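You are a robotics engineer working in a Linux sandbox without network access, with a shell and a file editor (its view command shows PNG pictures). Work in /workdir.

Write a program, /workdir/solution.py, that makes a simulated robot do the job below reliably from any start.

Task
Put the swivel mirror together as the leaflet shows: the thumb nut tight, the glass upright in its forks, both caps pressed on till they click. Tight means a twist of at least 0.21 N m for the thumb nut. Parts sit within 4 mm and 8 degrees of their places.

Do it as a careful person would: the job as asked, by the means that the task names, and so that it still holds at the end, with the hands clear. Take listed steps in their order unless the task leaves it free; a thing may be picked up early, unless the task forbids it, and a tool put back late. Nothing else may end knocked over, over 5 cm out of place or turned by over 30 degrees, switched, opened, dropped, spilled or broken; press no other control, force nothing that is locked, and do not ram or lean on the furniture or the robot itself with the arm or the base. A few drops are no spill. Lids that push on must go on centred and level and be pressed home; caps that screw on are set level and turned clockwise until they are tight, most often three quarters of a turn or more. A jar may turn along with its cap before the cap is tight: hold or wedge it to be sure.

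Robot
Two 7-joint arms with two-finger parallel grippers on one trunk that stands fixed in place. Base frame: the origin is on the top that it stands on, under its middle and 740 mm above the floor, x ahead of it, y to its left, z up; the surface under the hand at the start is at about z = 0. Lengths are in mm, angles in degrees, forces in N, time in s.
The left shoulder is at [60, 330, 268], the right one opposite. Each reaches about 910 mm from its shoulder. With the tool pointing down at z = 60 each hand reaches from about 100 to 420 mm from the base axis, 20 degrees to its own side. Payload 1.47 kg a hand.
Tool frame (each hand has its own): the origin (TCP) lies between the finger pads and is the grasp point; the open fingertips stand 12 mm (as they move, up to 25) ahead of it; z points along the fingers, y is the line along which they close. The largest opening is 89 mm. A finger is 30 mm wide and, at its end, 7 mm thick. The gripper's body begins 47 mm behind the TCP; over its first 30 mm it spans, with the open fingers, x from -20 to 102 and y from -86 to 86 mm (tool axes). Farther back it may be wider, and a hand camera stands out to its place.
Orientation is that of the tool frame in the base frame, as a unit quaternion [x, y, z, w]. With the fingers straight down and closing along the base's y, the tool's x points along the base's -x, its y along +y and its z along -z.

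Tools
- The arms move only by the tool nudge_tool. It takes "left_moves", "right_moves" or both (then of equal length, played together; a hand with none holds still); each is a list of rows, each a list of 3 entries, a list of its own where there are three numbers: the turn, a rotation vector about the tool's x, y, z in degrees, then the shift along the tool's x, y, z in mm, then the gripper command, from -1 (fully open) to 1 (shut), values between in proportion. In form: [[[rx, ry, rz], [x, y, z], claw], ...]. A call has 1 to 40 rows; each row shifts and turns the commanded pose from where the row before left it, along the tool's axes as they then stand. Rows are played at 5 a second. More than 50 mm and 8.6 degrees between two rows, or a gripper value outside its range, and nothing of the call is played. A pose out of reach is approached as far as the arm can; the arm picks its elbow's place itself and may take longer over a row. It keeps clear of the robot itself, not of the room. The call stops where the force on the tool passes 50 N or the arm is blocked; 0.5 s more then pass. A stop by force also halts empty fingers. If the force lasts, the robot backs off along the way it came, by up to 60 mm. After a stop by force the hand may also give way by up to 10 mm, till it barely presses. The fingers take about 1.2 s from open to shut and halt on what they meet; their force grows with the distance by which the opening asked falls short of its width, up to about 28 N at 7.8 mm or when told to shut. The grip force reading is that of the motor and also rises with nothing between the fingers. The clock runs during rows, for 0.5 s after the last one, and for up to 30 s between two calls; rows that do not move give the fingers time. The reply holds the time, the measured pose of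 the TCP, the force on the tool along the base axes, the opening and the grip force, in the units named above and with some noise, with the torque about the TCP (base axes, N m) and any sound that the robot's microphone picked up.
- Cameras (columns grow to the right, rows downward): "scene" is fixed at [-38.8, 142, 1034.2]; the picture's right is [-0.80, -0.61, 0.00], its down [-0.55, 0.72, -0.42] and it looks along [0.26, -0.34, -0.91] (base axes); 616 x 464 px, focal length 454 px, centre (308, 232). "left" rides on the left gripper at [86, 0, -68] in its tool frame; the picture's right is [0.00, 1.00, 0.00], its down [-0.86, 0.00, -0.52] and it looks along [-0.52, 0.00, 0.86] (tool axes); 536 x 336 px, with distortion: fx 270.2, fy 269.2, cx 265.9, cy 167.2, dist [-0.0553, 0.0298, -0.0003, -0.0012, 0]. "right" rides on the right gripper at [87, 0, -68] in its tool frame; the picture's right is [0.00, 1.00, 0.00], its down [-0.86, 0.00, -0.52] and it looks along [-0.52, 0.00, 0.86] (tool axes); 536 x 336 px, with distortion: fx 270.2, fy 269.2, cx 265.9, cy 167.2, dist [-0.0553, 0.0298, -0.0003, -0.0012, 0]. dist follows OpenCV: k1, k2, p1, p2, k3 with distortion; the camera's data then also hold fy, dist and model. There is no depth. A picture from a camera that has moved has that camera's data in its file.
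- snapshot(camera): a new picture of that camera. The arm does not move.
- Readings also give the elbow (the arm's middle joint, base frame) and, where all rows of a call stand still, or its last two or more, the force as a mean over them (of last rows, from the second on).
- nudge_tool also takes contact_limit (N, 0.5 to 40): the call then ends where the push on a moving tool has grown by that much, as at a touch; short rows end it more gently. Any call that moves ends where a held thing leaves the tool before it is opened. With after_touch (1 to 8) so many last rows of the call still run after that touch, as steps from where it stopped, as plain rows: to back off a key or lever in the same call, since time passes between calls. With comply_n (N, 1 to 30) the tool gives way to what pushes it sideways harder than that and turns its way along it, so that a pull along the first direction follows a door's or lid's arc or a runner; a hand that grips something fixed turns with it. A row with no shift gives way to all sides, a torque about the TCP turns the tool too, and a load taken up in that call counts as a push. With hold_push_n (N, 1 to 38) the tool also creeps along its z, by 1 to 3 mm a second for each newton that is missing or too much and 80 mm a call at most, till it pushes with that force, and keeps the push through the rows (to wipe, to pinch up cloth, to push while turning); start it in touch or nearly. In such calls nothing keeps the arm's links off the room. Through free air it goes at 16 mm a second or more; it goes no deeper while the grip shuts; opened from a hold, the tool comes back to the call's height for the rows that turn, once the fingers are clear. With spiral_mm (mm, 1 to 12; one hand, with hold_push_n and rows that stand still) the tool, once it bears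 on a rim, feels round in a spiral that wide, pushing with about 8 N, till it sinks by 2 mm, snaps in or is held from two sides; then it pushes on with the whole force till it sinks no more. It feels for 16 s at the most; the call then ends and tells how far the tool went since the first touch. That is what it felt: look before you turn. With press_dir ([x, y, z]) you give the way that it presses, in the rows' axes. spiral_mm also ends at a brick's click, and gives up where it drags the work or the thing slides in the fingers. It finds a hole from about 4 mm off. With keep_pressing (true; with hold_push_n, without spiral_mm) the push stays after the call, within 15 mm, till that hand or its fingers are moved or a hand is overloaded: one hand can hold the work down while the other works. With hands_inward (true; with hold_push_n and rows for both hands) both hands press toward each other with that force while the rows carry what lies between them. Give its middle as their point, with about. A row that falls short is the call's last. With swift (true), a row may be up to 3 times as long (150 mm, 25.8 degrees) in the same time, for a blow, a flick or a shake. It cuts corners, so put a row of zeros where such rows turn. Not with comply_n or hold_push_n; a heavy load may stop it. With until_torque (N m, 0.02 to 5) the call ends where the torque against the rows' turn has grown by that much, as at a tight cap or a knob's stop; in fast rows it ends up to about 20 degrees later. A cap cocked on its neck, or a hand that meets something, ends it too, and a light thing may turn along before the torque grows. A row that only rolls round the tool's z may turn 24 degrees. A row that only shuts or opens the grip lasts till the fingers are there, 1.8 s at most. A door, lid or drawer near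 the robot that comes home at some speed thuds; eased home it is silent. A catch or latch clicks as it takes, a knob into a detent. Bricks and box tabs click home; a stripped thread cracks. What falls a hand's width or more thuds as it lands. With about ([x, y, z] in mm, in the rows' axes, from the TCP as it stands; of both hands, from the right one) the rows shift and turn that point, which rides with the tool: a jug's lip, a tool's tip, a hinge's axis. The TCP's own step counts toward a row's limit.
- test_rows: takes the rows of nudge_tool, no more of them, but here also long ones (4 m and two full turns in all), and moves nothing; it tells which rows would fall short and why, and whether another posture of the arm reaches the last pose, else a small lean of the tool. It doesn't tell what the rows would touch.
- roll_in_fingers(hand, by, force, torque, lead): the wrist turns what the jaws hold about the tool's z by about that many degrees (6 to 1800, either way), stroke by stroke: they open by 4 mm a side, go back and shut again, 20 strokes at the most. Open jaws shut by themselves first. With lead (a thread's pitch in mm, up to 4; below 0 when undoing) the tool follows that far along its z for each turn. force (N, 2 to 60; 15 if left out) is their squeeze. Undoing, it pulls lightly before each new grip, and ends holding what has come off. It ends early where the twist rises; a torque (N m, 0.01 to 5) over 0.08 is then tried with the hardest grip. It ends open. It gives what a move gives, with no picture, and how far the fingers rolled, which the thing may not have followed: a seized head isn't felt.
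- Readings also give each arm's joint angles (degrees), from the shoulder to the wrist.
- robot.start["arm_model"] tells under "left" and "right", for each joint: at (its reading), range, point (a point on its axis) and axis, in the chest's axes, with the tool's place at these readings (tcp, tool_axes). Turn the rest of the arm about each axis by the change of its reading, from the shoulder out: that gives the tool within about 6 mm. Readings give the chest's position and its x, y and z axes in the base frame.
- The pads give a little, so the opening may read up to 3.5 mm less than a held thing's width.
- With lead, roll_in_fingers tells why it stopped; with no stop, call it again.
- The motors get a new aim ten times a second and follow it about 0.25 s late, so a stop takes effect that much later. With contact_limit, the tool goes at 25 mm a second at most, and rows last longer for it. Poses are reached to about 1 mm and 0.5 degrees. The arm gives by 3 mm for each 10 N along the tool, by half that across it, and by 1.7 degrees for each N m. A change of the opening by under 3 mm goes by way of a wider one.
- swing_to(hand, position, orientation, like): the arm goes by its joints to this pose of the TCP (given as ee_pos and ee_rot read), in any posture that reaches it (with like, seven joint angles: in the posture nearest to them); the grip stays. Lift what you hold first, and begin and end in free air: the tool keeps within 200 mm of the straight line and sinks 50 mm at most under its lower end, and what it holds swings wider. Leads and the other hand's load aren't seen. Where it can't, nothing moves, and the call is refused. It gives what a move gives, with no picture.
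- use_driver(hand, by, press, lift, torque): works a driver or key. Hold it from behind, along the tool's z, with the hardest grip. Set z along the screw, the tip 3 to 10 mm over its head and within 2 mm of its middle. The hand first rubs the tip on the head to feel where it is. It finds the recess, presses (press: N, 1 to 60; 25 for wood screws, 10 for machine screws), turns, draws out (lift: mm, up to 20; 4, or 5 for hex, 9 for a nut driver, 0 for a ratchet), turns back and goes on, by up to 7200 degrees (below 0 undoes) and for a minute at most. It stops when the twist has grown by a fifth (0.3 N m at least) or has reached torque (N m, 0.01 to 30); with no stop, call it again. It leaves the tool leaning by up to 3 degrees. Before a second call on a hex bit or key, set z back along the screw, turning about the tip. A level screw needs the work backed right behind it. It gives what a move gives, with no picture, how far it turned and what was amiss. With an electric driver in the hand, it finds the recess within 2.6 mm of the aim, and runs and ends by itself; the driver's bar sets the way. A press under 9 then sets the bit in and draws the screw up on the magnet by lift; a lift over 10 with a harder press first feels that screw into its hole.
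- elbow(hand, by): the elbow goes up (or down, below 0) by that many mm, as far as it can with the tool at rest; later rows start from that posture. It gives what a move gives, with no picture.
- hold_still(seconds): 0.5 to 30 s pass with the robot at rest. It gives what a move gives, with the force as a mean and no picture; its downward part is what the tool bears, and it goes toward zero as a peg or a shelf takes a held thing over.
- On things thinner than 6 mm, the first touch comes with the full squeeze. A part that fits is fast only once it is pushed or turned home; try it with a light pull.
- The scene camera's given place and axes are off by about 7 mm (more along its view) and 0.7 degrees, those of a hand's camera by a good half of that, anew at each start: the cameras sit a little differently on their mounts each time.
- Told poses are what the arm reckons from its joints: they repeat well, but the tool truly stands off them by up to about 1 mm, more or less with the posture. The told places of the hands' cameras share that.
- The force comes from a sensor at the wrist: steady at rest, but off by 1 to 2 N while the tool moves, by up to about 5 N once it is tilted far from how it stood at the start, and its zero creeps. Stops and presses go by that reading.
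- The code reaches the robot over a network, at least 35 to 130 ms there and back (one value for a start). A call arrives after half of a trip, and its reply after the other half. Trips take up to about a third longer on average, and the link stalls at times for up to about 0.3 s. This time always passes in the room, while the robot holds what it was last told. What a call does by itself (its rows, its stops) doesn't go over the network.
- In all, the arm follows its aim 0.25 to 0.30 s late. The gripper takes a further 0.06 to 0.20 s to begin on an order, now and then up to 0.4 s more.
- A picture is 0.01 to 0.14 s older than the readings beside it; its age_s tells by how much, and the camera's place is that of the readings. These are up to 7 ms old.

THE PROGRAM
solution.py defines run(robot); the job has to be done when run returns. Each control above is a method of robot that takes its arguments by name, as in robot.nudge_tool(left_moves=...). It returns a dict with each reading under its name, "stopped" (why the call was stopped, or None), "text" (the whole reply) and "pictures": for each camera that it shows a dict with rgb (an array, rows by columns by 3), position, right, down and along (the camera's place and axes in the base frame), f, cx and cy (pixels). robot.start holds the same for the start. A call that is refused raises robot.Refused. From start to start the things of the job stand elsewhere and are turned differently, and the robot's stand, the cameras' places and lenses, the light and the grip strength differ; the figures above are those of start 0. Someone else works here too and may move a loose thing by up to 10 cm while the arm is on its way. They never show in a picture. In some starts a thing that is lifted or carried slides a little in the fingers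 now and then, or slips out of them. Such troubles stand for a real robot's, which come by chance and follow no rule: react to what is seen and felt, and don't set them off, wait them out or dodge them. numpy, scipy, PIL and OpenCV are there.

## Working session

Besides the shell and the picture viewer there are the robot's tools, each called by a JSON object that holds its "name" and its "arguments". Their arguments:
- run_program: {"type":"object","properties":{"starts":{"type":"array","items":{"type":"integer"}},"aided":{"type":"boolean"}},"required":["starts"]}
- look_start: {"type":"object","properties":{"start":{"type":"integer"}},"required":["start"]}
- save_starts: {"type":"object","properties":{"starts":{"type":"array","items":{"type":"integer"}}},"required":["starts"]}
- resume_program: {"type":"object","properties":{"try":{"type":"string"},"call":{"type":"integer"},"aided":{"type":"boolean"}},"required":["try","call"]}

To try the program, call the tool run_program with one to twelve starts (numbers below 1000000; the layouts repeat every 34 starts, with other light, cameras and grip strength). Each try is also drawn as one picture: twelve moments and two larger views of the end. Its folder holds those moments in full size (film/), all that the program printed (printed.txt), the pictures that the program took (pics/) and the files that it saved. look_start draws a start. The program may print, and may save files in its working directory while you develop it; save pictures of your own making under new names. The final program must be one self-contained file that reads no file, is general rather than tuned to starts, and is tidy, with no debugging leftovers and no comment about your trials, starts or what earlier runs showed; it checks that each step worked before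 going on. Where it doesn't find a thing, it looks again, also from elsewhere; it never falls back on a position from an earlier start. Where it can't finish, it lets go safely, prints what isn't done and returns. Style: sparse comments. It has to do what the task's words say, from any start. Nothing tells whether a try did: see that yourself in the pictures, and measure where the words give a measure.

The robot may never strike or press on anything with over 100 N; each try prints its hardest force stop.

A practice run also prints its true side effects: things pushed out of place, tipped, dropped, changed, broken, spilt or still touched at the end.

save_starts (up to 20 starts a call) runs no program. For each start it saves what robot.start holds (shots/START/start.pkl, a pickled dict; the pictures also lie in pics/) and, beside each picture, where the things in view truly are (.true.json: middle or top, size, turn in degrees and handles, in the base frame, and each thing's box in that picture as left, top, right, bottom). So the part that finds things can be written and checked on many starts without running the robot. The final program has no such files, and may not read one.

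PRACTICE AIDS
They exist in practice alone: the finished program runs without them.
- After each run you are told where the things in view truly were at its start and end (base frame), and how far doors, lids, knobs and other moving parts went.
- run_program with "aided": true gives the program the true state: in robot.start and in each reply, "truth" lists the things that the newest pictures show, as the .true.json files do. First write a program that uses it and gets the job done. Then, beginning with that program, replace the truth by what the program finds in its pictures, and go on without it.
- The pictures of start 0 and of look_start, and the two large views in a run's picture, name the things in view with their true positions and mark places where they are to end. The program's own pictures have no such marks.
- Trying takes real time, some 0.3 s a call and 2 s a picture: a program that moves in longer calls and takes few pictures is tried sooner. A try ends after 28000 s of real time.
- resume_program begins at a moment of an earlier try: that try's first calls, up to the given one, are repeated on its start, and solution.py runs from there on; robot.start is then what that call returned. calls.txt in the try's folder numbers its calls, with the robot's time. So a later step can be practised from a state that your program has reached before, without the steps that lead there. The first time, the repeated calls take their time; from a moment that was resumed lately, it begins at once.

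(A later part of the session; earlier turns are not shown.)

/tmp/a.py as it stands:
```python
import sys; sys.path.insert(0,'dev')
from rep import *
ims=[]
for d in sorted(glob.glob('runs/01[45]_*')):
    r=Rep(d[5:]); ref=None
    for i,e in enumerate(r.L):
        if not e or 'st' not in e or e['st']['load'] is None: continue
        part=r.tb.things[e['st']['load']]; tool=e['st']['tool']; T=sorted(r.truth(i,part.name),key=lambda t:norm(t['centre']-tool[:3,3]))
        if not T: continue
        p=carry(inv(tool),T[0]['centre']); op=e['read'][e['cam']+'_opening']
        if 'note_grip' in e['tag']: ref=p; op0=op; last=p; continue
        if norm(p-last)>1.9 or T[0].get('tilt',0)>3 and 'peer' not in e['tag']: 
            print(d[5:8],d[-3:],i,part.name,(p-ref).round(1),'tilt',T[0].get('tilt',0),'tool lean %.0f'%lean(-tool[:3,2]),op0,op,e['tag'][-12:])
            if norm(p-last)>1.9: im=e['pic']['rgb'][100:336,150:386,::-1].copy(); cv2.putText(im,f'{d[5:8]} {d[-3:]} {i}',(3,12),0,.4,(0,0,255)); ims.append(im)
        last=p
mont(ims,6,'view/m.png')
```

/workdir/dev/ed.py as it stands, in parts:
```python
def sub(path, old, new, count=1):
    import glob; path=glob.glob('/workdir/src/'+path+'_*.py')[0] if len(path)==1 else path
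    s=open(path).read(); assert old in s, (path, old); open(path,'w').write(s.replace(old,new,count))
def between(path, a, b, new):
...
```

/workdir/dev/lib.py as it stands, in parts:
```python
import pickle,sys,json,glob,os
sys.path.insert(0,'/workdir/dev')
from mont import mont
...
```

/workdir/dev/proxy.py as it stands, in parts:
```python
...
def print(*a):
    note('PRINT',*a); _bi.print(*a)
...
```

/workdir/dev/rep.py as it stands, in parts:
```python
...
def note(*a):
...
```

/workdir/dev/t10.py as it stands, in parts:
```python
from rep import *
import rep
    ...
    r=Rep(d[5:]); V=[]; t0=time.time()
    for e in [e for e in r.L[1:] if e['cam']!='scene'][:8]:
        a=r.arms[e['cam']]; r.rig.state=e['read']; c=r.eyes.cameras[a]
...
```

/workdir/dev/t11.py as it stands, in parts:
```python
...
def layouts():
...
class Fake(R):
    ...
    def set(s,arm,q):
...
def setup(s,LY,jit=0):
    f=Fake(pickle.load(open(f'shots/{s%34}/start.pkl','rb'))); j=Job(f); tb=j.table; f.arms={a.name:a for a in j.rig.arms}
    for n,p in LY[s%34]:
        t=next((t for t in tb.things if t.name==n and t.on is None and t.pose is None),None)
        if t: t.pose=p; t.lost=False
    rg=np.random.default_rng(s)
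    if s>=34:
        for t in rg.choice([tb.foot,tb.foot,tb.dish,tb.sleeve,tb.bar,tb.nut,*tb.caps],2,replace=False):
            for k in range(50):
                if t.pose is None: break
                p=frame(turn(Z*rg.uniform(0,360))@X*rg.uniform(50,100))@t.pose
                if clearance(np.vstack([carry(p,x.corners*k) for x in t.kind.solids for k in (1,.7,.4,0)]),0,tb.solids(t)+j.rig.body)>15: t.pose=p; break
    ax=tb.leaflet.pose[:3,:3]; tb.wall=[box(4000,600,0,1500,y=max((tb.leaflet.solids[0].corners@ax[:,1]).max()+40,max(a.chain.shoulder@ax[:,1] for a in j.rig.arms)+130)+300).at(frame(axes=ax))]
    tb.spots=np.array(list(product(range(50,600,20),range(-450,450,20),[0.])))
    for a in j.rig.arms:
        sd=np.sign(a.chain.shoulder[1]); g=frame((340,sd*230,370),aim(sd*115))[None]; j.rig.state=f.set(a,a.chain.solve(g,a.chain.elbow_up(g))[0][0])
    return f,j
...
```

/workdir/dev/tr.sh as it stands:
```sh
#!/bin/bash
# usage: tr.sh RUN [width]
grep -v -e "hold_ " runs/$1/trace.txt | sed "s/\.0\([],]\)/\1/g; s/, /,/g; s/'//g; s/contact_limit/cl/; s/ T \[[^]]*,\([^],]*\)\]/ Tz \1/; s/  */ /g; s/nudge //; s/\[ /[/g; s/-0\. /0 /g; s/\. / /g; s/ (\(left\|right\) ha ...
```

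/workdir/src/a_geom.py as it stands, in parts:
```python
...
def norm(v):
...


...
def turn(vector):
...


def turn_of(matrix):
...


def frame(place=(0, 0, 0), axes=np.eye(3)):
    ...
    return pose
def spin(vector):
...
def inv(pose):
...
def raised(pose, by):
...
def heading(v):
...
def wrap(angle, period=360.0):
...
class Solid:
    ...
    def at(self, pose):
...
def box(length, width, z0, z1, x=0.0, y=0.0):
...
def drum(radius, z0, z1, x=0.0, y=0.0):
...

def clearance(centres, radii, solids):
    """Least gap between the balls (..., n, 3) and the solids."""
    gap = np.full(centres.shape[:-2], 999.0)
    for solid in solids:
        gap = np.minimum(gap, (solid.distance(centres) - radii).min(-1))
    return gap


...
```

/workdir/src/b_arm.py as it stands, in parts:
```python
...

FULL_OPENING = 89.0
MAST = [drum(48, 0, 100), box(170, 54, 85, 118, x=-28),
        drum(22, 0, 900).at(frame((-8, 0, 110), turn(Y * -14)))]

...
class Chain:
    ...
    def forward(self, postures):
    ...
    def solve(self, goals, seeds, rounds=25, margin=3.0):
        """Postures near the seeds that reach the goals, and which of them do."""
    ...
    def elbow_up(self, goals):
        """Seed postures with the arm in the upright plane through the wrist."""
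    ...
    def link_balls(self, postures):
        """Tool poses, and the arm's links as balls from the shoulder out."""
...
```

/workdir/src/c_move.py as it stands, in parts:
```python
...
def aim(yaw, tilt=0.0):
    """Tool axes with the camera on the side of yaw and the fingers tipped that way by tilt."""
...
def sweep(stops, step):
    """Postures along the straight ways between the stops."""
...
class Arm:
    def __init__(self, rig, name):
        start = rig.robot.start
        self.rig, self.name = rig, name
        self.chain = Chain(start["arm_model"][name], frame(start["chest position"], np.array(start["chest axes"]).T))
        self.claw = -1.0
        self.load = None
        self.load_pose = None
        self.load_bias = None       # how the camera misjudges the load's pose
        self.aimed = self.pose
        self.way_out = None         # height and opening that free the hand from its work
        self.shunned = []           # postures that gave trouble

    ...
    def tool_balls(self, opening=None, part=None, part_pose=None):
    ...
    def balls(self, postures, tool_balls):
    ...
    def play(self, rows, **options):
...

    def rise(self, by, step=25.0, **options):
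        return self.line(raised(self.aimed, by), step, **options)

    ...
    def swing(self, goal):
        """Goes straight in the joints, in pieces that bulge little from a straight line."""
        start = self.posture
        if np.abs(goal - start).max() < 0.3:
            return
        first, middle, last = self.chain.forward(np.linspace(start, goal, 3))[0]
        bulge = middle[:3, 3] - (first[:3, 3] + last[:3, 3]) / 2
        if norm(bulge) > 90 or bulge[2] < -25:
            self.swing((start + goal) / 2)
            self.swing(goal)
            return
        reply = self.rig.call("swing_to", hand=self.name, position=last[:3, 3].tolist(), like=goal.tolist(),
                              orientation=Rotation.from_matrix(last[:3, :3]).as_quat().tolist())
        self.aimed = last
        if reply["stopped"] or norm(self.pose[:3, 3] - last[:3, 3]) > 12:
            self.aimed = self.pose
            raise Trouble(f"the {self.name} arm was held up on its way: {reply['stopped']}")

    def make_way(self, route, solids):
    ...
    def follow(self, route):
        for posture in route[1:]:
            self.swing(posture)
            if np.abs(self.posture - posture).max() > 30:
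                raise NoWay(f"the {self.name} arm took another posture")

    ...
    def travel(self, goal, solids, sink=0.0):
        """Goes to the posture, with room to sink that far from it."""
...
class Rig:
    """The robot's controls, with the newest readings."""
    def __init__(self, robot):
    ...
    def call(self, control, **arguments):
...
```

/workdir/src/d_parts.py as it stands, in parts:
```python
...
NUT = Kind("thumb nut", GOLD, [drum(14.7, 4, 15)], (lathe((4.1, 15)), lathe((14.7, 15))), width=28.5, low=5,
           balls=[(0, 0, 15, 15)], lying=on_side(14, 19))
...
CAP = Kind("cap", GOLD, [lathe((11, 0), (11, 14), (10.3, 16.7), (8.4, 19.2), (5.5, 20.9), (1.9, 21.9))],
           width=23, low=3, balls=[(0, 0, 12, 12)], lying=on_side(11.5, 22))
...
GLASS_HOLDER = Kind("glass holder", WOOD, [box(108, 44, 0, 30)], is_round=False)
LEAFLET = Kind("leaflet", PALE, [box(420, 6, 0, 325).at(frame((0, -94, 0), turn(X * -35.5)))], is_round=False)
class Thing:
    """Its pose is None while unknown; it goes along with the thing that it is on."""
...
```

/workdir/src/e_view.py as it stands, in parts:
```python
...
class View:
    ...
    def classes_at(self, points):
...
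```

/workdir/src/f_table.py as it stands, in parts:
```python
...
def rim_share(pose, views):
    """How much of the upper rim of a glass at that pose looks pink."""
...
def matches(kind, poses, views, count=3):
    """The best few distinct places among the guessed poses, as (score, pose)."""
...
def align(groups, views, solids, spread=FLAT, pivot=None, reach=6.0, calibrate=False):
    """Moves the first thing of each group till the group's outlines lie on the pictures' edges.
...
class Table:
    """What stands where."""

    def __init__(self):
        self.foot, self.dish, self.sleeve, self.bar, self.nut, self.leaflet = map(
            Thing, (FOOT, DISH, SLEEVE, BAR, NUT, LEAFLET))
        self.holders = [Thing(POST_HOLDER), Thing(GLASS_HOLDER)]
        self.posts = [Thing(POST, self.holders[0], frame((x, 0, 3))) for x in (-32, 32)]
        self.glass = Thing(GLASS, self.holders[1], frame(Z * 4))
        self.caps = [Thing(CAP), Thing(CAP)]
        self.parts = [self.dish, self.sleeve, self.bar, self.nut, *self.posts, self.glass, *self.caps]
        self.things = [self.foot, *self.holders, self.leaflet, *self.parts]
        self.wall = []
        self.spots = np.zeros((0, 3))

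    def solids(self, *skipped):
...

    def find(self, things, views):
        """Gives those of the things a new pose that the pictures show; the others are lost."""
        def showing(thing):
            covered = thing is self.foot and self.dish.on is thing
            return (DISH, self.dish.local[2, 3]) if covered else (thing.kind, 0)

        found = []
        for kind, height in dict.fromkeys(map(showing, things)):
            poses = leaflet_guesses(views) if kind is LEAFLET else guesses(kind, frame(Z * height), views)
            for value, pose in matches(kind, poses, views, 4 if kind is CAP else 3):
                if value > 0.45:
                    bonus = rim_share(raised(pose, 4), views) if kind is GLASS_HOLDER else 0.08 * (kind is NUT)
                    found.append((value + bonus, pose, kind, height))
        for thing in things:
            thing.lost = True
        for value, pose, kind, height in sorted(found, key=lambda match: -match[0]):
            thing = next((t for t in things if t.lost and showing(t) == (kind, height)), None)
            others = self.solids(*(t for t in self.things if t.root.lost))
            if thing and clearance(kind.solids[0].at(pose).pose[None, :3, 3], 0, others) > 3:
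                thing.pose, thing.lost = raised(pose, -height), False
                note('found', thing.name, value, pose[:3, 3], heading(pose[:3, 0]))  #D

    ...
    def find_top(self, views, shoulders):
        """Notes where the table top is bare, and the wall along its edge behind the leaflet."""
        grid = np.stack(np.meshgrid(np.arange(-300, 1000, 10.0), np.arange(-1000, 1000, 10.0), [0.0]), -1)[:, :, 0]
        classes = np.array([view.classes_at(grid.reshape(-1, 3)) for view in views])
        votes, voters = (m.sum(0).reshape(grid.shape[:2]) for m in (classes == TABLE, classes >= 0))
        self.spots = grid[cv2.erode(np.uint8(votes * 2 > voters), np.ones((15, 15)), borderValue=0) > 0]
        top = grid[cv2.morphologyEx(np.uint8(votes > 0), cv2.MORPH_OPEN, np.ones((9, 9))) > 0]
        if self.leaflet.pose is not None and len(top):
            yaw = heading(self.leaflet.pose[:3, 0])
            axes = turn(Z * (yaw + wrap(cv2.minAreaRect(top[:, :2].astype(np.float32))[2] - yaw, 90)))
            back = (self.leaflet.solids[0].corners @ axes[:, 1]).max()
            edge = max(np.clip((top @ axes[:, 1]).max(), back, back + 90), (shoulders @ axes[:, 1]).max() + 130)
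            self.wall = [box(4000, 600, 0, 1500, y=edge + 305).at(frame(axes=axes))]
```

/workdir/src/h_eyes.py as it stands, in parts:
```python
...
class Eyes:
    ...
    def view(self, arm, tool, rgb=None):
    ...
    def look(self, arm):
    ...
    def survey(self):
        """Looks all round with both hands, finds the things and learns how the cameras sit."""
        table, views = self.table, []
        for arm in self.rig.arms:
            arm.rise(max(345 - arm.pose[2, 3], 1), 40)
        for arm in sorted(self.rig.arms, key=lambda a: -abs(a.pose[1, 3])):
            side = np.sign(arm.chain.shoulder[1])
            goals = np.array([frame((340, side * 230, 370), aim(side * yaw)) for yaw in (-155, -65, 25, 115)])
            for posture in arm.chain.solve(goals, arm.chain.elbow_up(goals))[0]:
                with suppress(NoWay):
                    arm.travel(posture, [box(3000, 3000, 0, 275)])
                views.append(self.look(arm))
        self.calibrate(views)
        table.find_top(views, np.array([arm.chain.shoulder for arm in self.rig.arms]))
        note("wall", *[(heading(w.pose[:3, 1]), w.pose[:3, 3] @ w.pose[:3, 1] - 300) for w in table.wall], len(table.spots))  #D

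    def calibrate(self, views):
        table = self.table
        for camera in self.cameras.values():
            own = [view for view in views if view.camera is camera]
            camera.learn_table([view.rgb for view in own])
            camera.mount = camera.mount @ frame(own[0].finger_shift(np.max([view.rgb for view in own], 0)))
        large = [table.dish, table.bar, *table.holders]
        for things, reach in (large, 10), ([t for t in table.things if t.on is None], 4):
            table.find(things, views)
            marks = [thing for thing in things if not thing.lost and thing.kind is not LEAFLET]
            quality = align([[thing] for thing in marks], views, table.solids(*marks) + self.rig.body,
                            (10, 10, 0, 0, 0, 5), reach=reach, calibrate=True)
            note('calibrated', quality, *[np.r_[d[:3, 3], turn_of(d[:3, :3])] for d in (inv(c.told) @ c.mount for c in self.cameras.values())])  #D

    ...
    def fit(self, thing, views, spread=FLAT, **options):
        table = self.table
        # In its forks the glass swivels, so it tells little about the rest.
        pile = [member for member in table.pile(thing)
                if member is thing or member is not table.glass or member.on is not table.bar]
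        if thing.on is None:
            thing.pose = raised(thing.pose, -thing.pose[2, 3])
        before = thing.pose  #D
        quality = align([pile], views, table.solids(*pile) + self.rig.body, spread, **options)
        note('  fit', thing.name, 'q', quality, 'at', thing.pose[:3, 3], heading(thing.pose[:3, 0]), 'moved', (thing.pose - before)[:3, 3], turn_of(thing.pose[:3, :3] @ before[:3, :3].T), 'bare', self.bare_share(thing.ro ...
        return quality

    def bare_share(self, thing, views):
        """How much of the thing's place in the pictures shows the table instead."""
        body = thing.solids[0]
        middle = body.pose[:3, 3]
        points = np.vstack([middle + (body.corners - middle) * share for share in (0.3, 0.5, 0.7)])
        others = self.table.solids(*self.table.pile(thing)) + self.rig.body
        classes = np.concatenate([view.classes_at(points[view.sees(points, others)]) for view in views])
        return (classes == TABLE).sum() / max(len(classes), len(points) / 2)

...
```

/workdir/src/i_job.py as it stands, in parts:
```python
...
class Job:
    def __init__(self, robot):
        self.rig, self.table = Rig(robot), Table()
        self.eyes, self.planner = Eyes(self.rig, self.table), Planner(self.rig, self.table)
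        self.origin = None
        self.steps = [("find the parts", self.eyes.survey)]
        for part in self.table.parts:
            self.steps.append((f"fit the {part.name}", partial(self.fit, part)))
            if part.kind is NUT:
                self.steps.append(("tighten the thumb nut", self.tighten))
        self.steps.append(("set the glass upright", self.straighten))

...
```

View /workdir/view/m.png

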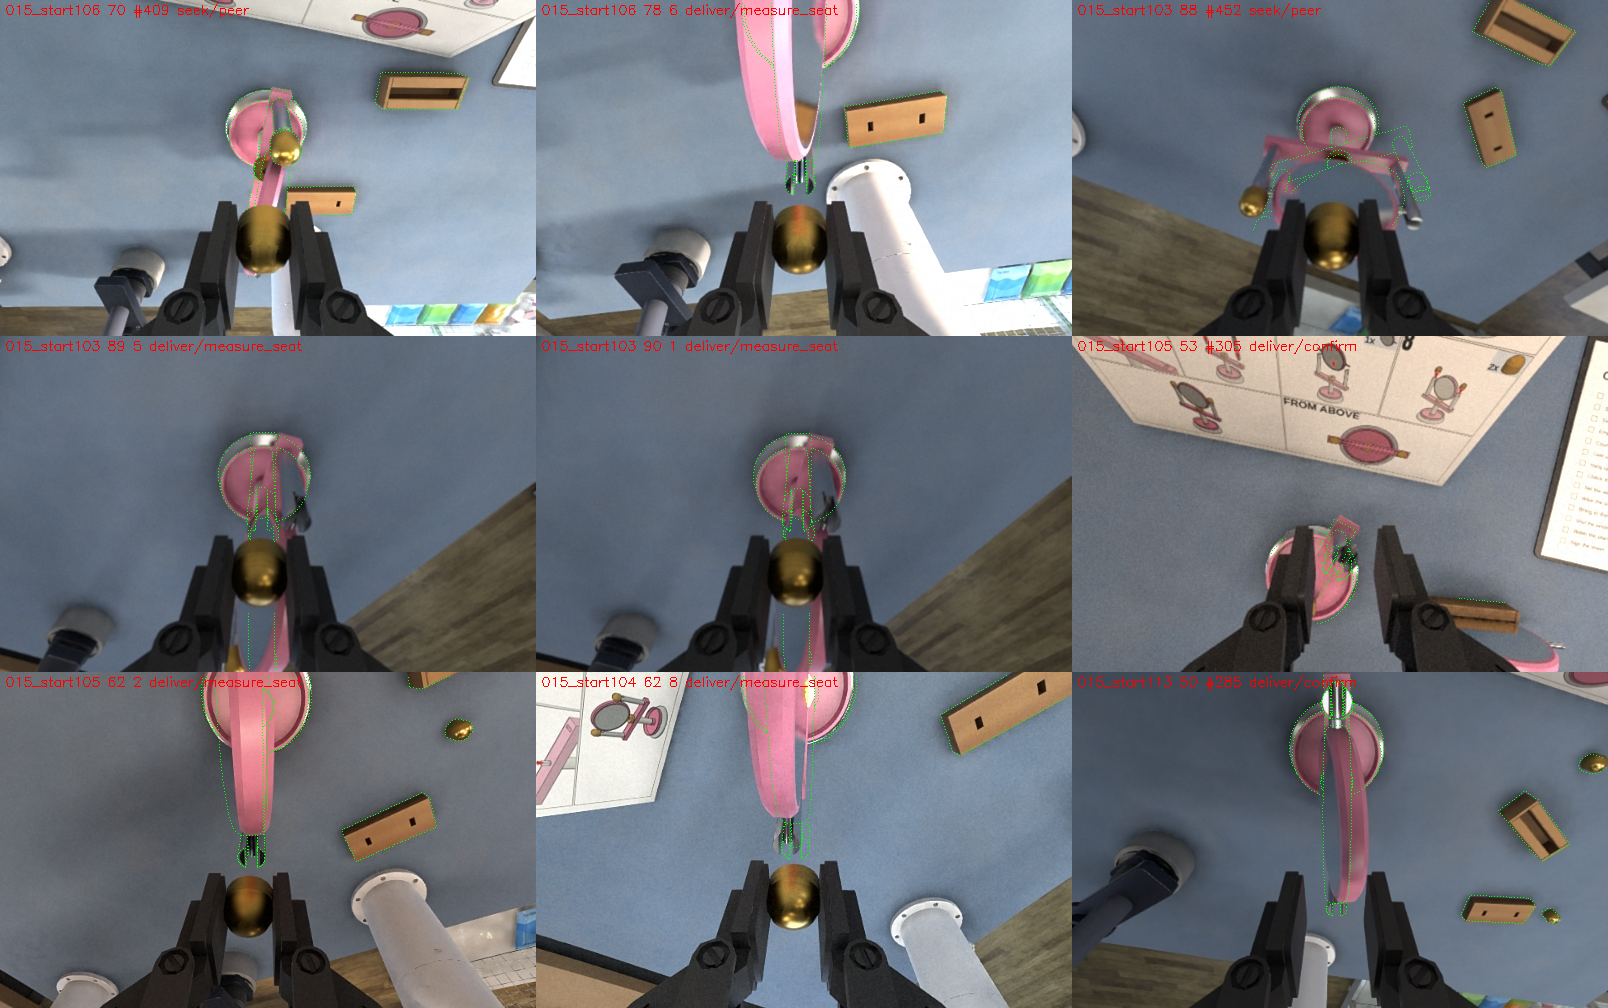

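```bash
cd /workdir; sed -i "s/01\[45\]_/015_/; s/ref=None/ref=last=None/; s/        if norm(p-last)>1.9 or/        if last is None: continue\n        if norm(p-last)>1.9 or/" /tmp/a.py; OMP_NUM_THREADS=1 python3 /tmp/a.py
```

```text
015 105 17 dish [ 2.3  4.2 -0.8] tilt 0 tool lean 42 24.0 23.6 re_seat/peer
015 110 33 thumb nut [1.5 0.8 6. ] tilt 1 tool lean 0 28.8 27.6 measure_seat
015 110 35 thumb nut [1.6 0.3 6.9] tilt 7 tool lean 9 28.8 27.6 measure_seat
015 110 36 thumb nut [ 3.   0.5 11.5] tilt 2 tool lean 9 28.8 27.2 measure_seat
015 113 13 dish [ 0.9 -1.8 -0.4] tilt 0 tool lean 42 23.9 23.9 measure_seat
015 114 30 thumb nut [-2.7  0.   3.8] tilt 10 tool lean 30 27.6 27.6 measure_seat
```

View /workdir/view/m.png

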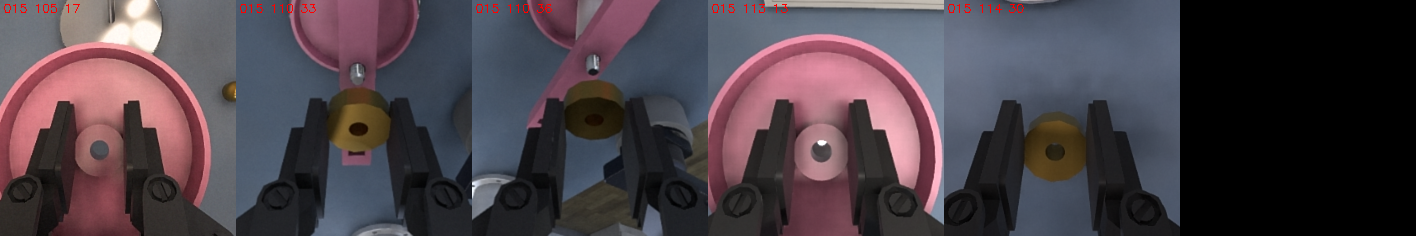

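```bash
cd /workdir; dev/tr.sh 015_start105 170 | sed -n '/^#152/,/DONE fit the thumb/p' | grep -vE "swing .*dq [0-9] .*[0-9] $|make way|ease/line.*[0-9] $|gauge.*\(1,0,0" | head -34; echo;  dev/tr.sh 015_start114 170 | sed -n '/PLAN thumb/,$p' | grep -E "PLAN|PRINT|goal|lowered|stroke|resists|gauge.*1.5" | head -40; python3 - <<'E'
import glob,re,collections
for d in sorted(glob.glob('runs/015_*')):
    o=[];n=0
    for l in open(d+'/trace.txt'):
        if l.startswith('  goal'): n=0; first=None
        if 'lowered' in l: n+=1
        if l.startswith('DONE fit'): o.append(l.split()[-1][:3]+str(n))
    print(d[-3:],*o)
E
```

```text
PLAN thumb nut right 15.32 tilt 30.00 seat [200 -130 0.]
 gauge thumb nut (1.5,0,4,0,1.5,0) q 0.93 shift [0.41 -0.32] 0.07
PRINT swing_to was refused: it found no way there; nothing moved
PRINT swing_to was refused: it found no way there; nothing moved
PRINT swing_to was refused: it found no way there; nothing moved
 gauge thumb nut (1.5,0,4,0,1.5,0) q 0.96 shift [-0.43 0.32] -0.19
 goal [304.73 -275.77 119.96]
 lowered [-0.06 -0.06 4.88]
 lowered [-0.1 0.59 4.78]
 lowered [-0.34 0.87 4.58]
 lowered [-0.64 -0.23 4.69]
 lowered [-0.19 -0.28 4.88]
 lowered [1.04 -0.88 7.08]
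 lowered [0.39 0.09 7.18]
PRINT the thumb nut touched something above its place
PRINT swing_to was refused: it found no way there; nothing moved
PRINT swing_to was refused: it found no way there; nothing moved
PRINT swing_to was refused: it found no way there; nothing moved
PRINT swing_to was refused: it found no way there; nothing moved
PRINT swing_to was refused: it found no way there; nothing moved
 gauge thumb nut (1.5,0,4,0,1.5,0) q 0.70 shift [-1.61 4.29] 3.00
 goal [143.9 -222.33 -0.09]
 lowered [0.22 -0.09 0.26]
PRINT Not done: fit the thumb nut; tighten the thumb nut; fit the post; fit the post; fit the glass; fit the cap; fit the cap; set the glass upright
102 dis2 sle1 bar1
103 dis1 sle1 bar1 nut1 pos1 pos1 gla1 cap2
104 dis1 sle1 bar1 nut1 pos1 pos1 gla1 cap3 cap1
105 dis2 sle1 bar2 nut2 pos1 pos1 gla1 cap1 cap1
106 dis2 sle2 bar1 nut3 pos1 pos1 gla1 cap1 cap1
108 dis2 sle1 bar1 nut1 pos1 pos1 gla1
109
110 dis1 sle1 bar1
111 dis2 sle2 bar1 nut1 pos1 pos1 gla1 cap1
112
113 dis1 sle1 bar1 nut1 pos1 pos1 gla1 cap1 cap1
114 dis2 sle1 bar1
```

```bash
cd /workdir; dev/tr.sh 015_start105 170 | sed -n '/PLAN thumb/,/DONE fit the thumb/p' | grep -vE "make way|ease/line.*[0-9] $|gauge.*\(1,0,0|SNAP|reach_for" | head -34
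```

```text
PLAN thumb nut right 2.90 tilt 0.00 seat [420.51 -253.04 119.43]
#141 251/718 swing l follow/swing/swing dq 2 q [27,1,-5,92,-4,81,22] [534,154.3,381.8] F [0.3,-0.2,-0.2] Tz 0 op 33.60 
#142 253/722 swing l follow/swing/swing dq 1 q [-14,-34,0,106,0,107,0] [310.8,398,470.1] F [-0.2,-0.3,-0.1] Tz 0 op 33.60 
#143 255/724 swing r travel/follow/swing dq 1 q [44,22,1,103,0,55,-4] [456.9,62.7,137.9] F [0.2,0.7,-0.1] Tz 0.02 op 48.80 
#144 256/726 swing r travel/follow/swing dq 1 q [43,26,1,106,-1,48,-4] [457.6,61.9,88.4] F [-0.1,0.3,-0.4] Tz 0.02 op 48.80 
 fit thumb nut q 0.94 at [458.15 61.8 0.05] 124.19 moved [0.41 -0.48 0.05] [0 0 0.] bare 0.00
 fit thumb nut q 0.95 at [458.2 61.86 0.06] 124.19 moved [0.05 0.06 0.06] [0 0 0.] bare 0.00
#151 264/741 r grip/open_to/stay [458,61.1,28.2] F [0.1,0.1,-0.1] Tz 0.01 op 29.50 
 gauge thumb nut (1.5,0,4,0,1.5,0) q 0.99 shift [0.22 -0.3 ] -0.23
#154 267/752 r back_out/rise/line [458,61.3,89.5] F [0.1,0.2,-0.8] Tz 0 op 29.50 
#155 268/754 swing r travel/follow/swing dq 0 q [42,22,2,103,-1,55,-4] [458.2,61.3,140.1] F [0.1,0.4,-0.8] Tz 0 op 29.50 
#156 270/757 swing r travel/follow/swing dq 0 q [12,-16,0,142,1,55,32] [420,-253.6,181.7] F [0.2,0.5,-0.4] Tz 0.01 op 0.00 heard: thud
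PRINT the thumb nut slipped out of the right hand
#157 271/759 swing r travel/follow/swing dq 33 q [12,-16,0,142,0,55,32] [420.2,-252.8,181.5] F [0.4,0.3,0.2] Tz 0.01 op 0.00 STOP stopped: the held thing left the tool
PRINT the right arm was held up on its way: stopped: the held thing left the tool; the commanded pose is now the measured one
#158 273/763 swing r travel/follow/swing dq 2 q [8,-9,-2,110,0,79,37] [489,-280.2,328.8] F [-0.1,0.3,-0.1] Tz 0.01 op 0.00 
found thumb nut 0.92 [486.76 -73.93 0 ] 103.54
#161 277/771 swing l follow/swing/swing dq 3 q [8,-3,3,85,0,98,33] [491.8,248.6,441.9] F [0.4,0,-0.2] Tz 0 op 33.60 
#162 278/774 swing l follow/swing/swing dq 1 q [36,28,1,63,0,90,66] [543.5,-27.4,328.4] F [0.1,-0.1,-0.4] Tz -0.01 op 33.60 
found thumb nut 0.94 [485.84 -74.85 0 ] 103.54
 fit thumb nut q 0.82 at [486.97 -74.89 -0.1 ] 103.54 moved [1.13 -0.04 -0.1 ] [0 0 0.] bare 0.00
PLAN thumb nut left 2.94 tilt 0.00 seat [420.51 -253.04 119.43]
#166 284/786 swing l travel/follow/swing dq 1 q [43,32,1,98,-1,51,-2] [486.4,-75.2,88.4] F [0.4,-0.1,0] Tz 0 op 48.40 
 fit thumb nut q 0.95 at [486.74 -75.2 -0.32] 103.54 moved [-0.23 -0.31 -0.32] [0 0 -0.] bare 0.00
 fit thumb nut q 0.94 at [486.71 -75.28 -0.24] 103.54 moved [-0.03 -0.08 -0.24] [0 0 -0.] bare 0.00
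#173 292/803 l grip/open_to/stay [486.7,-75.3,28] F [0.3,-0.1,0.1] Tz 0 op 28.80 
 gauge thumb nut (1.5,0,4,0,1.5,0) q 0.94 shift [0 -0.02] -0.12
#176 295/813 l back_out/rise/line [486.7,-75.3,89.4] F [0.4,0,-0.9] Tz 0 op 28.80 
#177 297/817 swing r make_way/follow/swing dq 14 q [-2,2,-14,75,0,104,0] [494.3,-447,469.9] F [0.4,0.5,-0.7] Tz 0.01 op 0.00 
#178 298/820 swing l travel/follow/swing dq 0 q [42,28,2,95,-1,58,-2] [486.4,-75.4,139.4] F [0.4,0.3,-0.8] Tz 0 op 28.80 
#179 300/823 swing l travel/follow/swing dq 0 q [58,51,0,50,0,80,38] [420.6,-253.4,181.2] F [0.2,0.2,-0.8] Tz 0 op 28.80 
 gauge thumb nut (1.5,0,4,0,1.5,0) q 0.91 shift [0.07 -0.08] 0.24
 seat seen 0.99
 fit foot q 0.88 at [420.5 -253.14 -0.2 ] -159.64 moved [-0.01 -0.1 -0.2 ] [0 0 -0.05] bare 0.00
```

```bash
cd /workdir; cat dev/ed.py; cd dev; cat > /tmp/e1.py <<'E'
import sys; sys.path.insert(0,'/workdir/dev')
from ed import *
# A: swing fallback
sub('c','''        reply = self.rig.call("swing_to", hand=self.name, position=last[:3, 3].tolist(), like=goal.tolist(),
                              orientation=Rotation.from_matrix(last[:3, :3]).as_quat().tolist())
        self.aimed = last
''','''        try:
            reply = self.rig.call("swing_to", hand=self.name, position=last[:3, 3].tolist(), like=goal.tolist(),
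                                  orientation=Rotation.from_matrix(last[:3, :3]).as_quat().tolist())
        except NoWay:
            reply = self.trace(self.chain.forward(sweep([start, goal], 0.4))[0])
        self.aimed = last
''')
sub('c','''    def rise(self, by''','''    def trace(self, poses):
        """Takes the tool through closely spaced poses."""
        rows, pose = [], self.aimed
        for count, goal in enumerate(poses, 1):
            step = inv(pose) @ goal
            if norm(step[:3, 3]) > 22 or norm(turn_of(step[:3, :3])) > 6 or count == len(poses):
                rows.append((turn_of(step[:3, :3]), step[:3, 3]))
                pose = goal
        for first in range(0, len(rows), 40):
            reply = self.play(rows[first:first + 40])
            if reply["stopped"]:
                break
        return reply

    def rise(self, by''')
sub('c','''            if np.abs(self.posture - posture).max() > 30:
''','''            if norm(np.subtract(*self.chain.link_balls([self.posture, posture])[1])).max() > 120:
''')
# B: survey
between('h','''        for arm in self.rig.arms:
            arm.rise(max(345''','''        self.calibrate(views)''','''        unknown = [box(3000, 3000, 0, 275), wall(0, 690)]
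        for arm in self.rig.arms:
            arm.rise(max(345 - arm.pose[2, 3], 1), 40)
            # There may be a wall on any side where the arm isn't out already.
            walls = [wall(arm.side * 90, abs(arm.chain.shoulder[1]) + ELBOW_ROOM), wall(arm.side * 45, 600)]
            if clearance(*arm.balls(arm.posture, arm.tool_balls()), walls) > -25:
                unknown += walls
        for yaw in (-155, -65, 25, 115):
            for arm in sorted(self.rig.arms, key=lambda a: a.side * a.pose[1, 3]):
                goal = frame((400, arm.side * 245, 370), aim(arm.side * yaw))[None]
                with suppress(NoWay):
                    arm.travel(arm.chain.solve(goal, arm.chain.elbow_up(goal))[0][0], unknown)
                views.append(self.look(arm))
''')
sub('c','''        self.claw = -1.0
''','''        self.side = np.sign(self.chain.shoulder[1])
        self.claw = -1.0
''')
sub('a','''def clearance(''','''def wall(yaw, distance):
    return box(600, 4000, 0, 1500, distance + 300).at(spin(Z * yaw))


def clearance(''')
sub('b','FULL_OPENING = 89.0\n','FULL_OPENING = 89.0\nELBOW_ROOM = 125.0      # no wall stands nearer to a shoulder\n')
between('f','''            yaw = heading(self.leaflet.pose[:3, 0])''','''            self.wall = [box(4000''','''            yaw = heading(self.leaflet.pose[:3, 1])
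            yaw += wrap(cv2.minAreaRect(top[:, :2].astype(np.float32))[2] - yaw, 90)
            way = turn(Z * yaw) @ X
            back = (self.leaflet.solids[0].corners @ way).max()
''')
sub('f','[box(4000, 600, 0, 1500, y=edge + 305).at(frame(axes=axes))]','[wall(yaw, max(back + 10, (shoulders @ way).max() + ELBOW_ROOM))]')
E
python3 /tmp/e1.py; sed -n '/def survey/,/def calibrate/p' ../src/h_eyes.py; tail -12 ../src/f_table.py
```

```text
def sub(path, old, new, count=1):
    import glob; path=glob.glob('/workdir/src/'+path+'_*.py')[0] if len(path)==1 else path
    s=open(path).read(); assert old in s, (path, old); open(path,'w').write(s.replace(old,new,count))
def between(path, a, b, new):
    import glob; path=glob.glob('/workdir/src/'+path+'_*.py')[0] if len(path)==1 else path
    s=open(path).read(); i=s.index(a); k=s.index(b,i) if b else len(s); open(path,'w').write(s[:i]+new+s[k:])
    def survey(self):
        """Looks all round with both hands, finds the things and learns how the cameras sit."""
        table, views = self.table, []
        unknown = [box(3000, 3000, 0, 275), wall(0, 690)]
        for arm in self.rig.arms:
            arm.rise(max(345 - arm.pose[2, 3], 1), 40)
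            # There may be a wall on any side where the arm isn't out already.
            walls = [wall(arm.side * 90, abs(arm.chain.shoulder[1]) + ELBOW_ROOM), wall(arm.side * 45, 600)]
            if clearance(*arm.balls(arm.posture, arm.tool_balls()), walls) > -25:
                unknown += walls
        for yaw in (-155, -65, 25, 115):
            for arm in sorted(self.rig.arms, key=lambda a: a.side * a.pose[1, 3]):
                goal = frame((400, arm.side * 245, 370), aim(arm.side * yaw))[None]
                with suppress(NoWay):
                    arm.travel(arm.chain.solve(goal, arm.chain.elbow_up(goal))[0][0], unknown)
                views.append(self.look(arm))
        self.calibrate(views)
        table.find_top(views, np.array([arm.chain.shoulder for arm in self.rig.arms]))
        note("wall", *[(heading(w.pose[:3, 1]), w.pose[:3, 3] @ w.pose[:3, 1] - 300) for w in table.wall], len(table.spots))  #D

    def calibrate(self, views):
        classes = np.array([view.classes_at(grid.reshape(-1, 3)) for view in views])
        votes, voters = (m.sum(0).reshape(grid.shape[:2]) for m in (classes == TABLE, classes >= 0))
        self.spots = grid[cv2.erode(np.uint8(votes * 2 > voters), np.ones((15, 15)), borderValue=0) > 0]
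        top = grid[cv2.morphologyEx(np.uint8(votes > 0), cv2.MORPH_OPEN, np.ones((9, 9))) > 0]
        if self.leaflet.pose is not None and len(top):
            yaw = heading(self.leaflet.pose[:3, 1])
            yaw += wrap(cv2.minAreaRect(top[:, :2].astype(np.float32))[2] - yaw, 90)
            way = turn(Z * yaw) @ X
            back = (self.leaflet.solids[0].corners @ way).max()
            self.wall = [wall(yaw, max(back + 10, (shoulders @ way).max() + ELBOW_ROOM))]
```

```bash
cd /workdir; python3 - <<'E'
import sys; sys.path.insert(0,'/workdir/dev')
from ed import *
sub('h','(heading(w.pose[:3, 1]), w.pose[:3, 3] @ w.pose[:3, 1] - 300)','(round(heading(w.pose[:3, 0])), round(w.pose[:3, 3] @ w.pose[:3, 0] - 300))')
between('dev/t11.py',"    ax=tb.leaflet","    tb.spots","    yw=round(heading(tb.leaflet.pose[:3,1])/45)*45; ax=turn(Z*yw)@X; tb.wall=[wall(yw,max((tb.leaflet.solids[0].corners@ax).max()+10,max(a.chain.shoulder@ax for a in j.rig.arms)+125))]\n")
sub('dev/t11.py',"    for a in j.rig.arms:\n        sd=","    for a in j.rig.arms if not jit else []:\n        sd=")
sub('dev/t11.py',"(340,sd*230,370)","(400,sd*245,370)")
E
cat > dev/t15.py <<'E'
# dry run of the survey
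from t11 import *
LY=layouts()
class Done(Exception): pass
for s in range(34):
    f,j=setup(s,LY,1); W=j.table.wall; seen=[]; worst=[999]; log=[]
    def rise(a,by,*k): j.rig.state=f.set(a,a.chain.solve(raised(a.chain.forward(a.posture)[0],by),a.posture)[0][0])
    Arm.rise=rise
    old=f.swing_to
    def sw(hand,like,**k):
        a=f.arms[hand]; worst.append(clearance(*a.balls(sweep([a.posture,np.array(like)],3)[1:],a.tool_balls()),W).min()); log.append(hand[0]+str(np.round(like[:2]).astype(int).tolist())); return old(hand,like)
    f.swing_to=sw
    j.eyes.look=lambda a: seen.append(norm(a.pose[:3,3]-(400,a.side*245,370))<5)
    def cal(v): raise Done
    j.eyes.calibrate=cal
    st=min(clearance(*a.balls(a.posture,a.tool_balls()),W)[0] for a in j.rig.arms)
    try: j.eyes.survey()
    except Done: pass
    print(s,sum(seen),'n',f.n,'start %.0f worst %.0f'%(st,min(worst)),*(log if f.n!=8 else []))
E
OMP_NUM_THREADS=1 python3 dev/t15.py | cut -c1-220
```

```text
0 8 n 8 start 194 worst 182
1 8 n 9 start 17 worst 4 l[30, -5] l[14, -24] r[14, -24] r[14, -24] l[14, -24] r[14, -24] l[14, -24] r[14, -24] l[14, -24]
2 8 n 8 start 244 worst 247
3 8 n 9 start 332 worst 279 l[14, -24] r[-36, -20] r[14, -24] r[14, -24] l[14, -24] r[14, -24] l[14, -24] r[14, -24] l[14, -24]
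4 8 n 9 start 227 worst 178 l[14, -24] r[-36, -20] r[14, -24] l[14, -24] r[14, -24] l[14, -24] r[14, -24] l[14, -24] r[14, -24]
5 8 n 8 start 208 worst 209
6 8 n 9 start 239 worst 238 l[14, -24] r[-27, -20] r[14, -24] r[14, -24] l[14, -24] r[14, -24] l[14, -24] r[14, -24] l[14, -24]
7 8 n 8 start -15 worst -12
8 8 n 8 start 236 worst 200
9 8 n 8 start 178 worst 186
10 8 n 8 start 2 worst 3
11 8 n 8 start 91 worst 8
12 8 n 8 start 219 worst 25
13 8 n 9 start -7 worst -4 l[30, -18] l[14, -24] r[14, -24] l[14, -24] r[14, -24] l[14, -24] r[14, -24] l[14, -24] r[14, -24]
14 8 n 8 start 161 worst 154
15 8 n 8 start 244 worst 233
16 8 n 8 start 271 worst 221
17 8 n 8 start 170 worst 169
18 8 n 9 start 207 worst 198 l[14, -24] r[-37, -20] r[14, -24] l[14, -24] r[14, -24] l[14, -24] r[14, -24] l[14, -24] r[14, -24]
19 8 n 8 start 169 worst 170
20 8 n 8 start 226 worst 210
21 8 n 8 start 342 worst 274
22 8 n 8 start 235 worst 233
23 8 n 8 start 254 worst 253
24 8 n 8 start 214 worst 203
25 8 n 10 start 21 worst 4 l[30, -5] l[14, -24] r[45, -6] r[14, -24] l[14, -24] r[14, -24] l[14, -24] r[14, -24] l[14, -24] r[14, -24]
26 8 n 9 start 226 worst 226 l[14, -24] r[-37, -20] r[14, -24] l[14, -24] r[14, -24] l[14, -24] r[14, -24] l[14, -24] r[14, -24]
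27 8 n 8 start 67 worst 4
28 8 n 9 start 282 worst 279 l[14, -24] r[-38, -20] r[14, -24] l[14, -24] r[14, -24] l[14, -24] r[14, -24] l[14, -24] r[14, -24]
29 8 n 9 start 216 worst 209 l[14, -24] r[-35, -20] r[14, -24] l[14, -24] r[14, -24] l[14, -24] r[14, -24] l[14, -24] r[14, -24]
30 8 n 8 start -10 worst -11
31 8 n 9 start 320 worst 266 l[14, -24] r[-37, -20] r[14, -24] l[14, -24] r[14, -24] l[14, -24] r[14, -24] l[14, -24] r[14, -24]
32 8 n 9 start 224 worst 225 l[14, -24] r[-36, -20] r[14, -24] r[14, -24] l[14, -24] r[14, -24] l[14, -24] r[14, -24] l[14, -24]
33 8 n 9 start 239 worst 235 l[14, -24] r[-28, -20] r[14, -24] r[14, -24] l[14, -24] r[14, -24] l[14, -24] r[14, -24] l[14, -24]
```

```bash
cd /workdir; cat > /tmp/e2.py <<'E'
import sys; sys.path.insert(0,'/workdir/dev')
from ed import *
# D: find with edges
sub('f','''    def __init__(self):
        self.foot, self.dish''','''    def __init__(self, robot_body):
        self.robot_body = robot_body
        self.foot, self.dish''')
sub('i','self.rig, self.table = Rig(robot), Table()','self.rig = Rig(robot)\n        self.table = Table(self.rig.body)')
between('f','''            for value, pose in matches(kind, poses''','''        for thing in things:
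            thing.lost = True''','''            for value, pose in matches(kind, filter(self.is_workable, poses), views, 4 if kind is CAP else 3):
                if kind is not LEAFLET:
                    value = 0.6 * value + 0.4 * align([[Thing(kind, local=pose)]], views, self.robot_body, reach=4)
                if value > 0.45:
                    bonus = rim_share(raised(pose, 4), views) if kind is GLASS_HOLDER else 0.05 * (kind is NUT)
                    found.append((value + bonus, pose, kind, height))
''')
sub('f','''                thing.pose, thing.lost = raised(pose, -height), False
''','''                if thing is self.foot and thing.pose is not None:
                    pose = frame(pose[:3, 3], thing.pose[:3, :3])
                thing.pose, thing.lost = raised(pose, -height), False
''')
sub('f','''    def find(self, things''','''    def is_workable(self, pose):
        return norm(pose[:3, 3]) < 1100 and clearance(pose[None, :3, 3] + Z * 5, 0, self.robot_body) > 0

    def find(self, things''')
sub('f',"note('found', thing.name, value,","note('found', thing.name, value, 'next', max([v for v, p, k, _ in found if (k is kind) != (norm((p - pose)[:3, 3]) < 20)] or [0]),")
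# E
between('h','''        # In its forks the glass swivels''','''        if thing.on is None:
            thing.pose = raised''','''        pile, glass = table.pile(thing), table.glass
        others = table.solids(*pile) + self.rig.body
        if glass.on is table.bar and thing is not glass:
            # In its forks the glass swivels: it tells little about the rest and may hide more of it.
            pile = [member for member in pile if member is not glass]
            others.append(drum(61, -20, 20).at(glass.solids[0].pose))
''')
sub('h','align([pile], views, table.solids(*pile) + self.rig.body, spread','align([pile], views, others, spread')
between('h','''        body = thing.solids[0]
''','''        classes = np.concatenate([view.classes_at(points[view''','''        table = self.table
        thing = table.dish if table.dish.on is thing else thing
        body = thing.solids[0]
        middle = body.pose[:3, 3]
        points = np.vstack([middle + (body.corners - middle) * share for share in (0.3, 0.5, 0.7)])
        others = table.solids(thing) + self.rig.body
''')
E
python3 /tmp/e2.py; sed -i 's/if a\[0\]==.calibrated. else None/if a[0]=="found" and (a[2]<0.7 or a[2]-a[4]<0.15 and a[1]!="cap") else None/' dev/t10.py; sed -i "s/if e\['cam'\]!='scene'\]\[:8\]/if 'survey' in e['tag']][-8:] or [e for e in r.L[1:] if e['cam']!='scene'][:8]/" dev/t10.py; OMP_NUM_THREADS=1 python3 dev/t10.py "015_*" "014_*107"
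```

```text
runs/015_start102
    found post holder 0.86 next 0.73 [ 202.23 -372.56    0.  ] 81.73
    found post holder 0.89 next 0.78 [ 203.88 -372.06    0.  ] 81.91
    foot 0.5 post 0.0 glas 0.7 leaf 1.5 dish 0.1 slee 0.3 cros 0.4 thum 0.6 cap 1.3 cap 0.1 t8
runs/015_start103
    found post holder 0.87 next 0.75 [685.63  11.65  -0.  ] 148.92
    found post holder 0.91 next 0.76 [684.85  14.2   -0.  ] 148.91
    foot 0.4 post -1.0 glas 1.2 leaf 2.5 dish 0.4 slee 0.2 cros 0.4 thum 0.8 cap 1.4 cap 0.3 t8
runs/015_start104
    found post holder 0.79 next 0.68 [245.44  24.21   0.  ] 63.95
    foot 1.2 post 1.1 glas 0.3 leaf 1.8 dish 1.3 slee 1.1 cros 0.6 thum 0.4 cap 1.7 cap 0.9 t8
runs/015_start105
    found post holder 0.85 next 0.77 [ 200.63 -354.07    0.  ] 95.86
    found cross bar 0.65 next 0.52 [229.03 250.6    0.  ] 103.76
    found post holder 0.89 next 0.75 [ 200.53 -355.35    0.  ] 95.79
    foot 0.7 post 0.3 glas 0.3 leaf 2.0 dish 0.1 slee 0.5 cros 0.9 thum 0.4 cap 1.0 cap 0.4 t7
runs/015_start106
    found post holder 0.82 next 0.73 [ 180.75 -370.17    0.  ] 89.88
    found post holder 0.88 next 0.77 [ 181.41 -370.27    0.  ] 89.94
    foot 1.8 post 1.8 glas 2.0 leaf 7.0 dish 1.4 slee 1.7 cros 0.8 thum 1.4 cap 2.1 cap 3.3 t7
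runs/015_start108
    found post holder 0.77 next 0.69 [ 160.27 -315.81    0.  ] 95.53
    found post holder 0.91 next 0.81 [ 156.24 -312.59    0.  ] 96.35
    found cap 0.66 next 0.94 [ 408.6  -592.19    0.  ] 93.59
    foot 0.3 post 0.2 glas 0.9 leaf 2.6 dish 0.4 slee 0.4 cros 0.5 thum 0.2 cap 0.7 cap 0.7 t8
runs/015_start109
    found post holder 0.78 next 0.71 [665.61 -98.07  -0.  ] -164.67
    foot 0.4 post -1.0 glas -1.0 leaf 2.6 dish 1.0 slee 0.3 cros 0.7 thum 0.4 cap 1.4 cap 0.8 t7
runs/015_start110
    found post holder 0.83 next 0.74 [ 289.41 -344.58    0.  ] 91.90
    found post holder 0.87 next 0.74 [ 288.63 -345.09    0.  ] 92.16
    foot 0.4 post 0.2 glas 0.6 leaf 1.4 dish 0.4 slee 0.7 cros 0.0 thum 0.4 cap 0.8 cap 1.8 t7
runs/015_start111
    found post holder 0.82 next 0.71 [297.2   39.55   0.  ] 84.62
    found post holder 0.88 next 0.75 [296.7   41.87   0.  ] 84.23
    foot 1.2 post 0.8 glas 0.8 leaf 1.7 dish 0.5 slee 1.2 cros 0.7 thum 0.7 cap 0.1 cap 1.8 t7
runs/015_start112
    found post holder 0.86 next 0.74 [ 628.35 -204.25    0.  ] 156.09
    found post holder 0.90 next 0.76 [ 627.84 -202.44    0.  ] 156.50
    foot 0.5 post -1.0 glas -1.0 leaf 4.2 dish 0.2 slee 0.2 cros 0.5 thum 0.5 cap 0.9 cap 0.2 t7
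runs/015_start113
    found post holder 0.81 next 0.73 [ 445.22 -411.89    0.  ] 144.26
    found post holder 0.90 next 0.78 [ 444.94 -411.45   -0.  ] 144.40
    foot 2.1 post 1.1 glas 1.0 leaf 3.9 dish 1.2 slee 1.1 cros 1.8 thum 1.7 cap 2.9 cap 1.4 t7
runs/015_start114
    found post holder 0.72 next 0.65 [ 469.14 -384.69   -0.  ] 146.80
    found post holder 0.92 next 0.77 [ 470.13 -387.      0.  ] 144.73
    foot 0.6 post 0.5 glas -1.0 leaf -1.0 dish 1.2 slee 0.5 cros 0.3 thum 0.4 cap 1.0 cap 0.9 t7
runs/014_start107
    found post holder 0.84 next 0.70 [189.41  44.37   0.  ] -115.48
    foot 0.8 post 1.0 glas 0.8 leaf 0.9 dish 0.7 slee 0.9 cros 1.3 thum 0.7 cap 0.9 cap 0.5 t8
```

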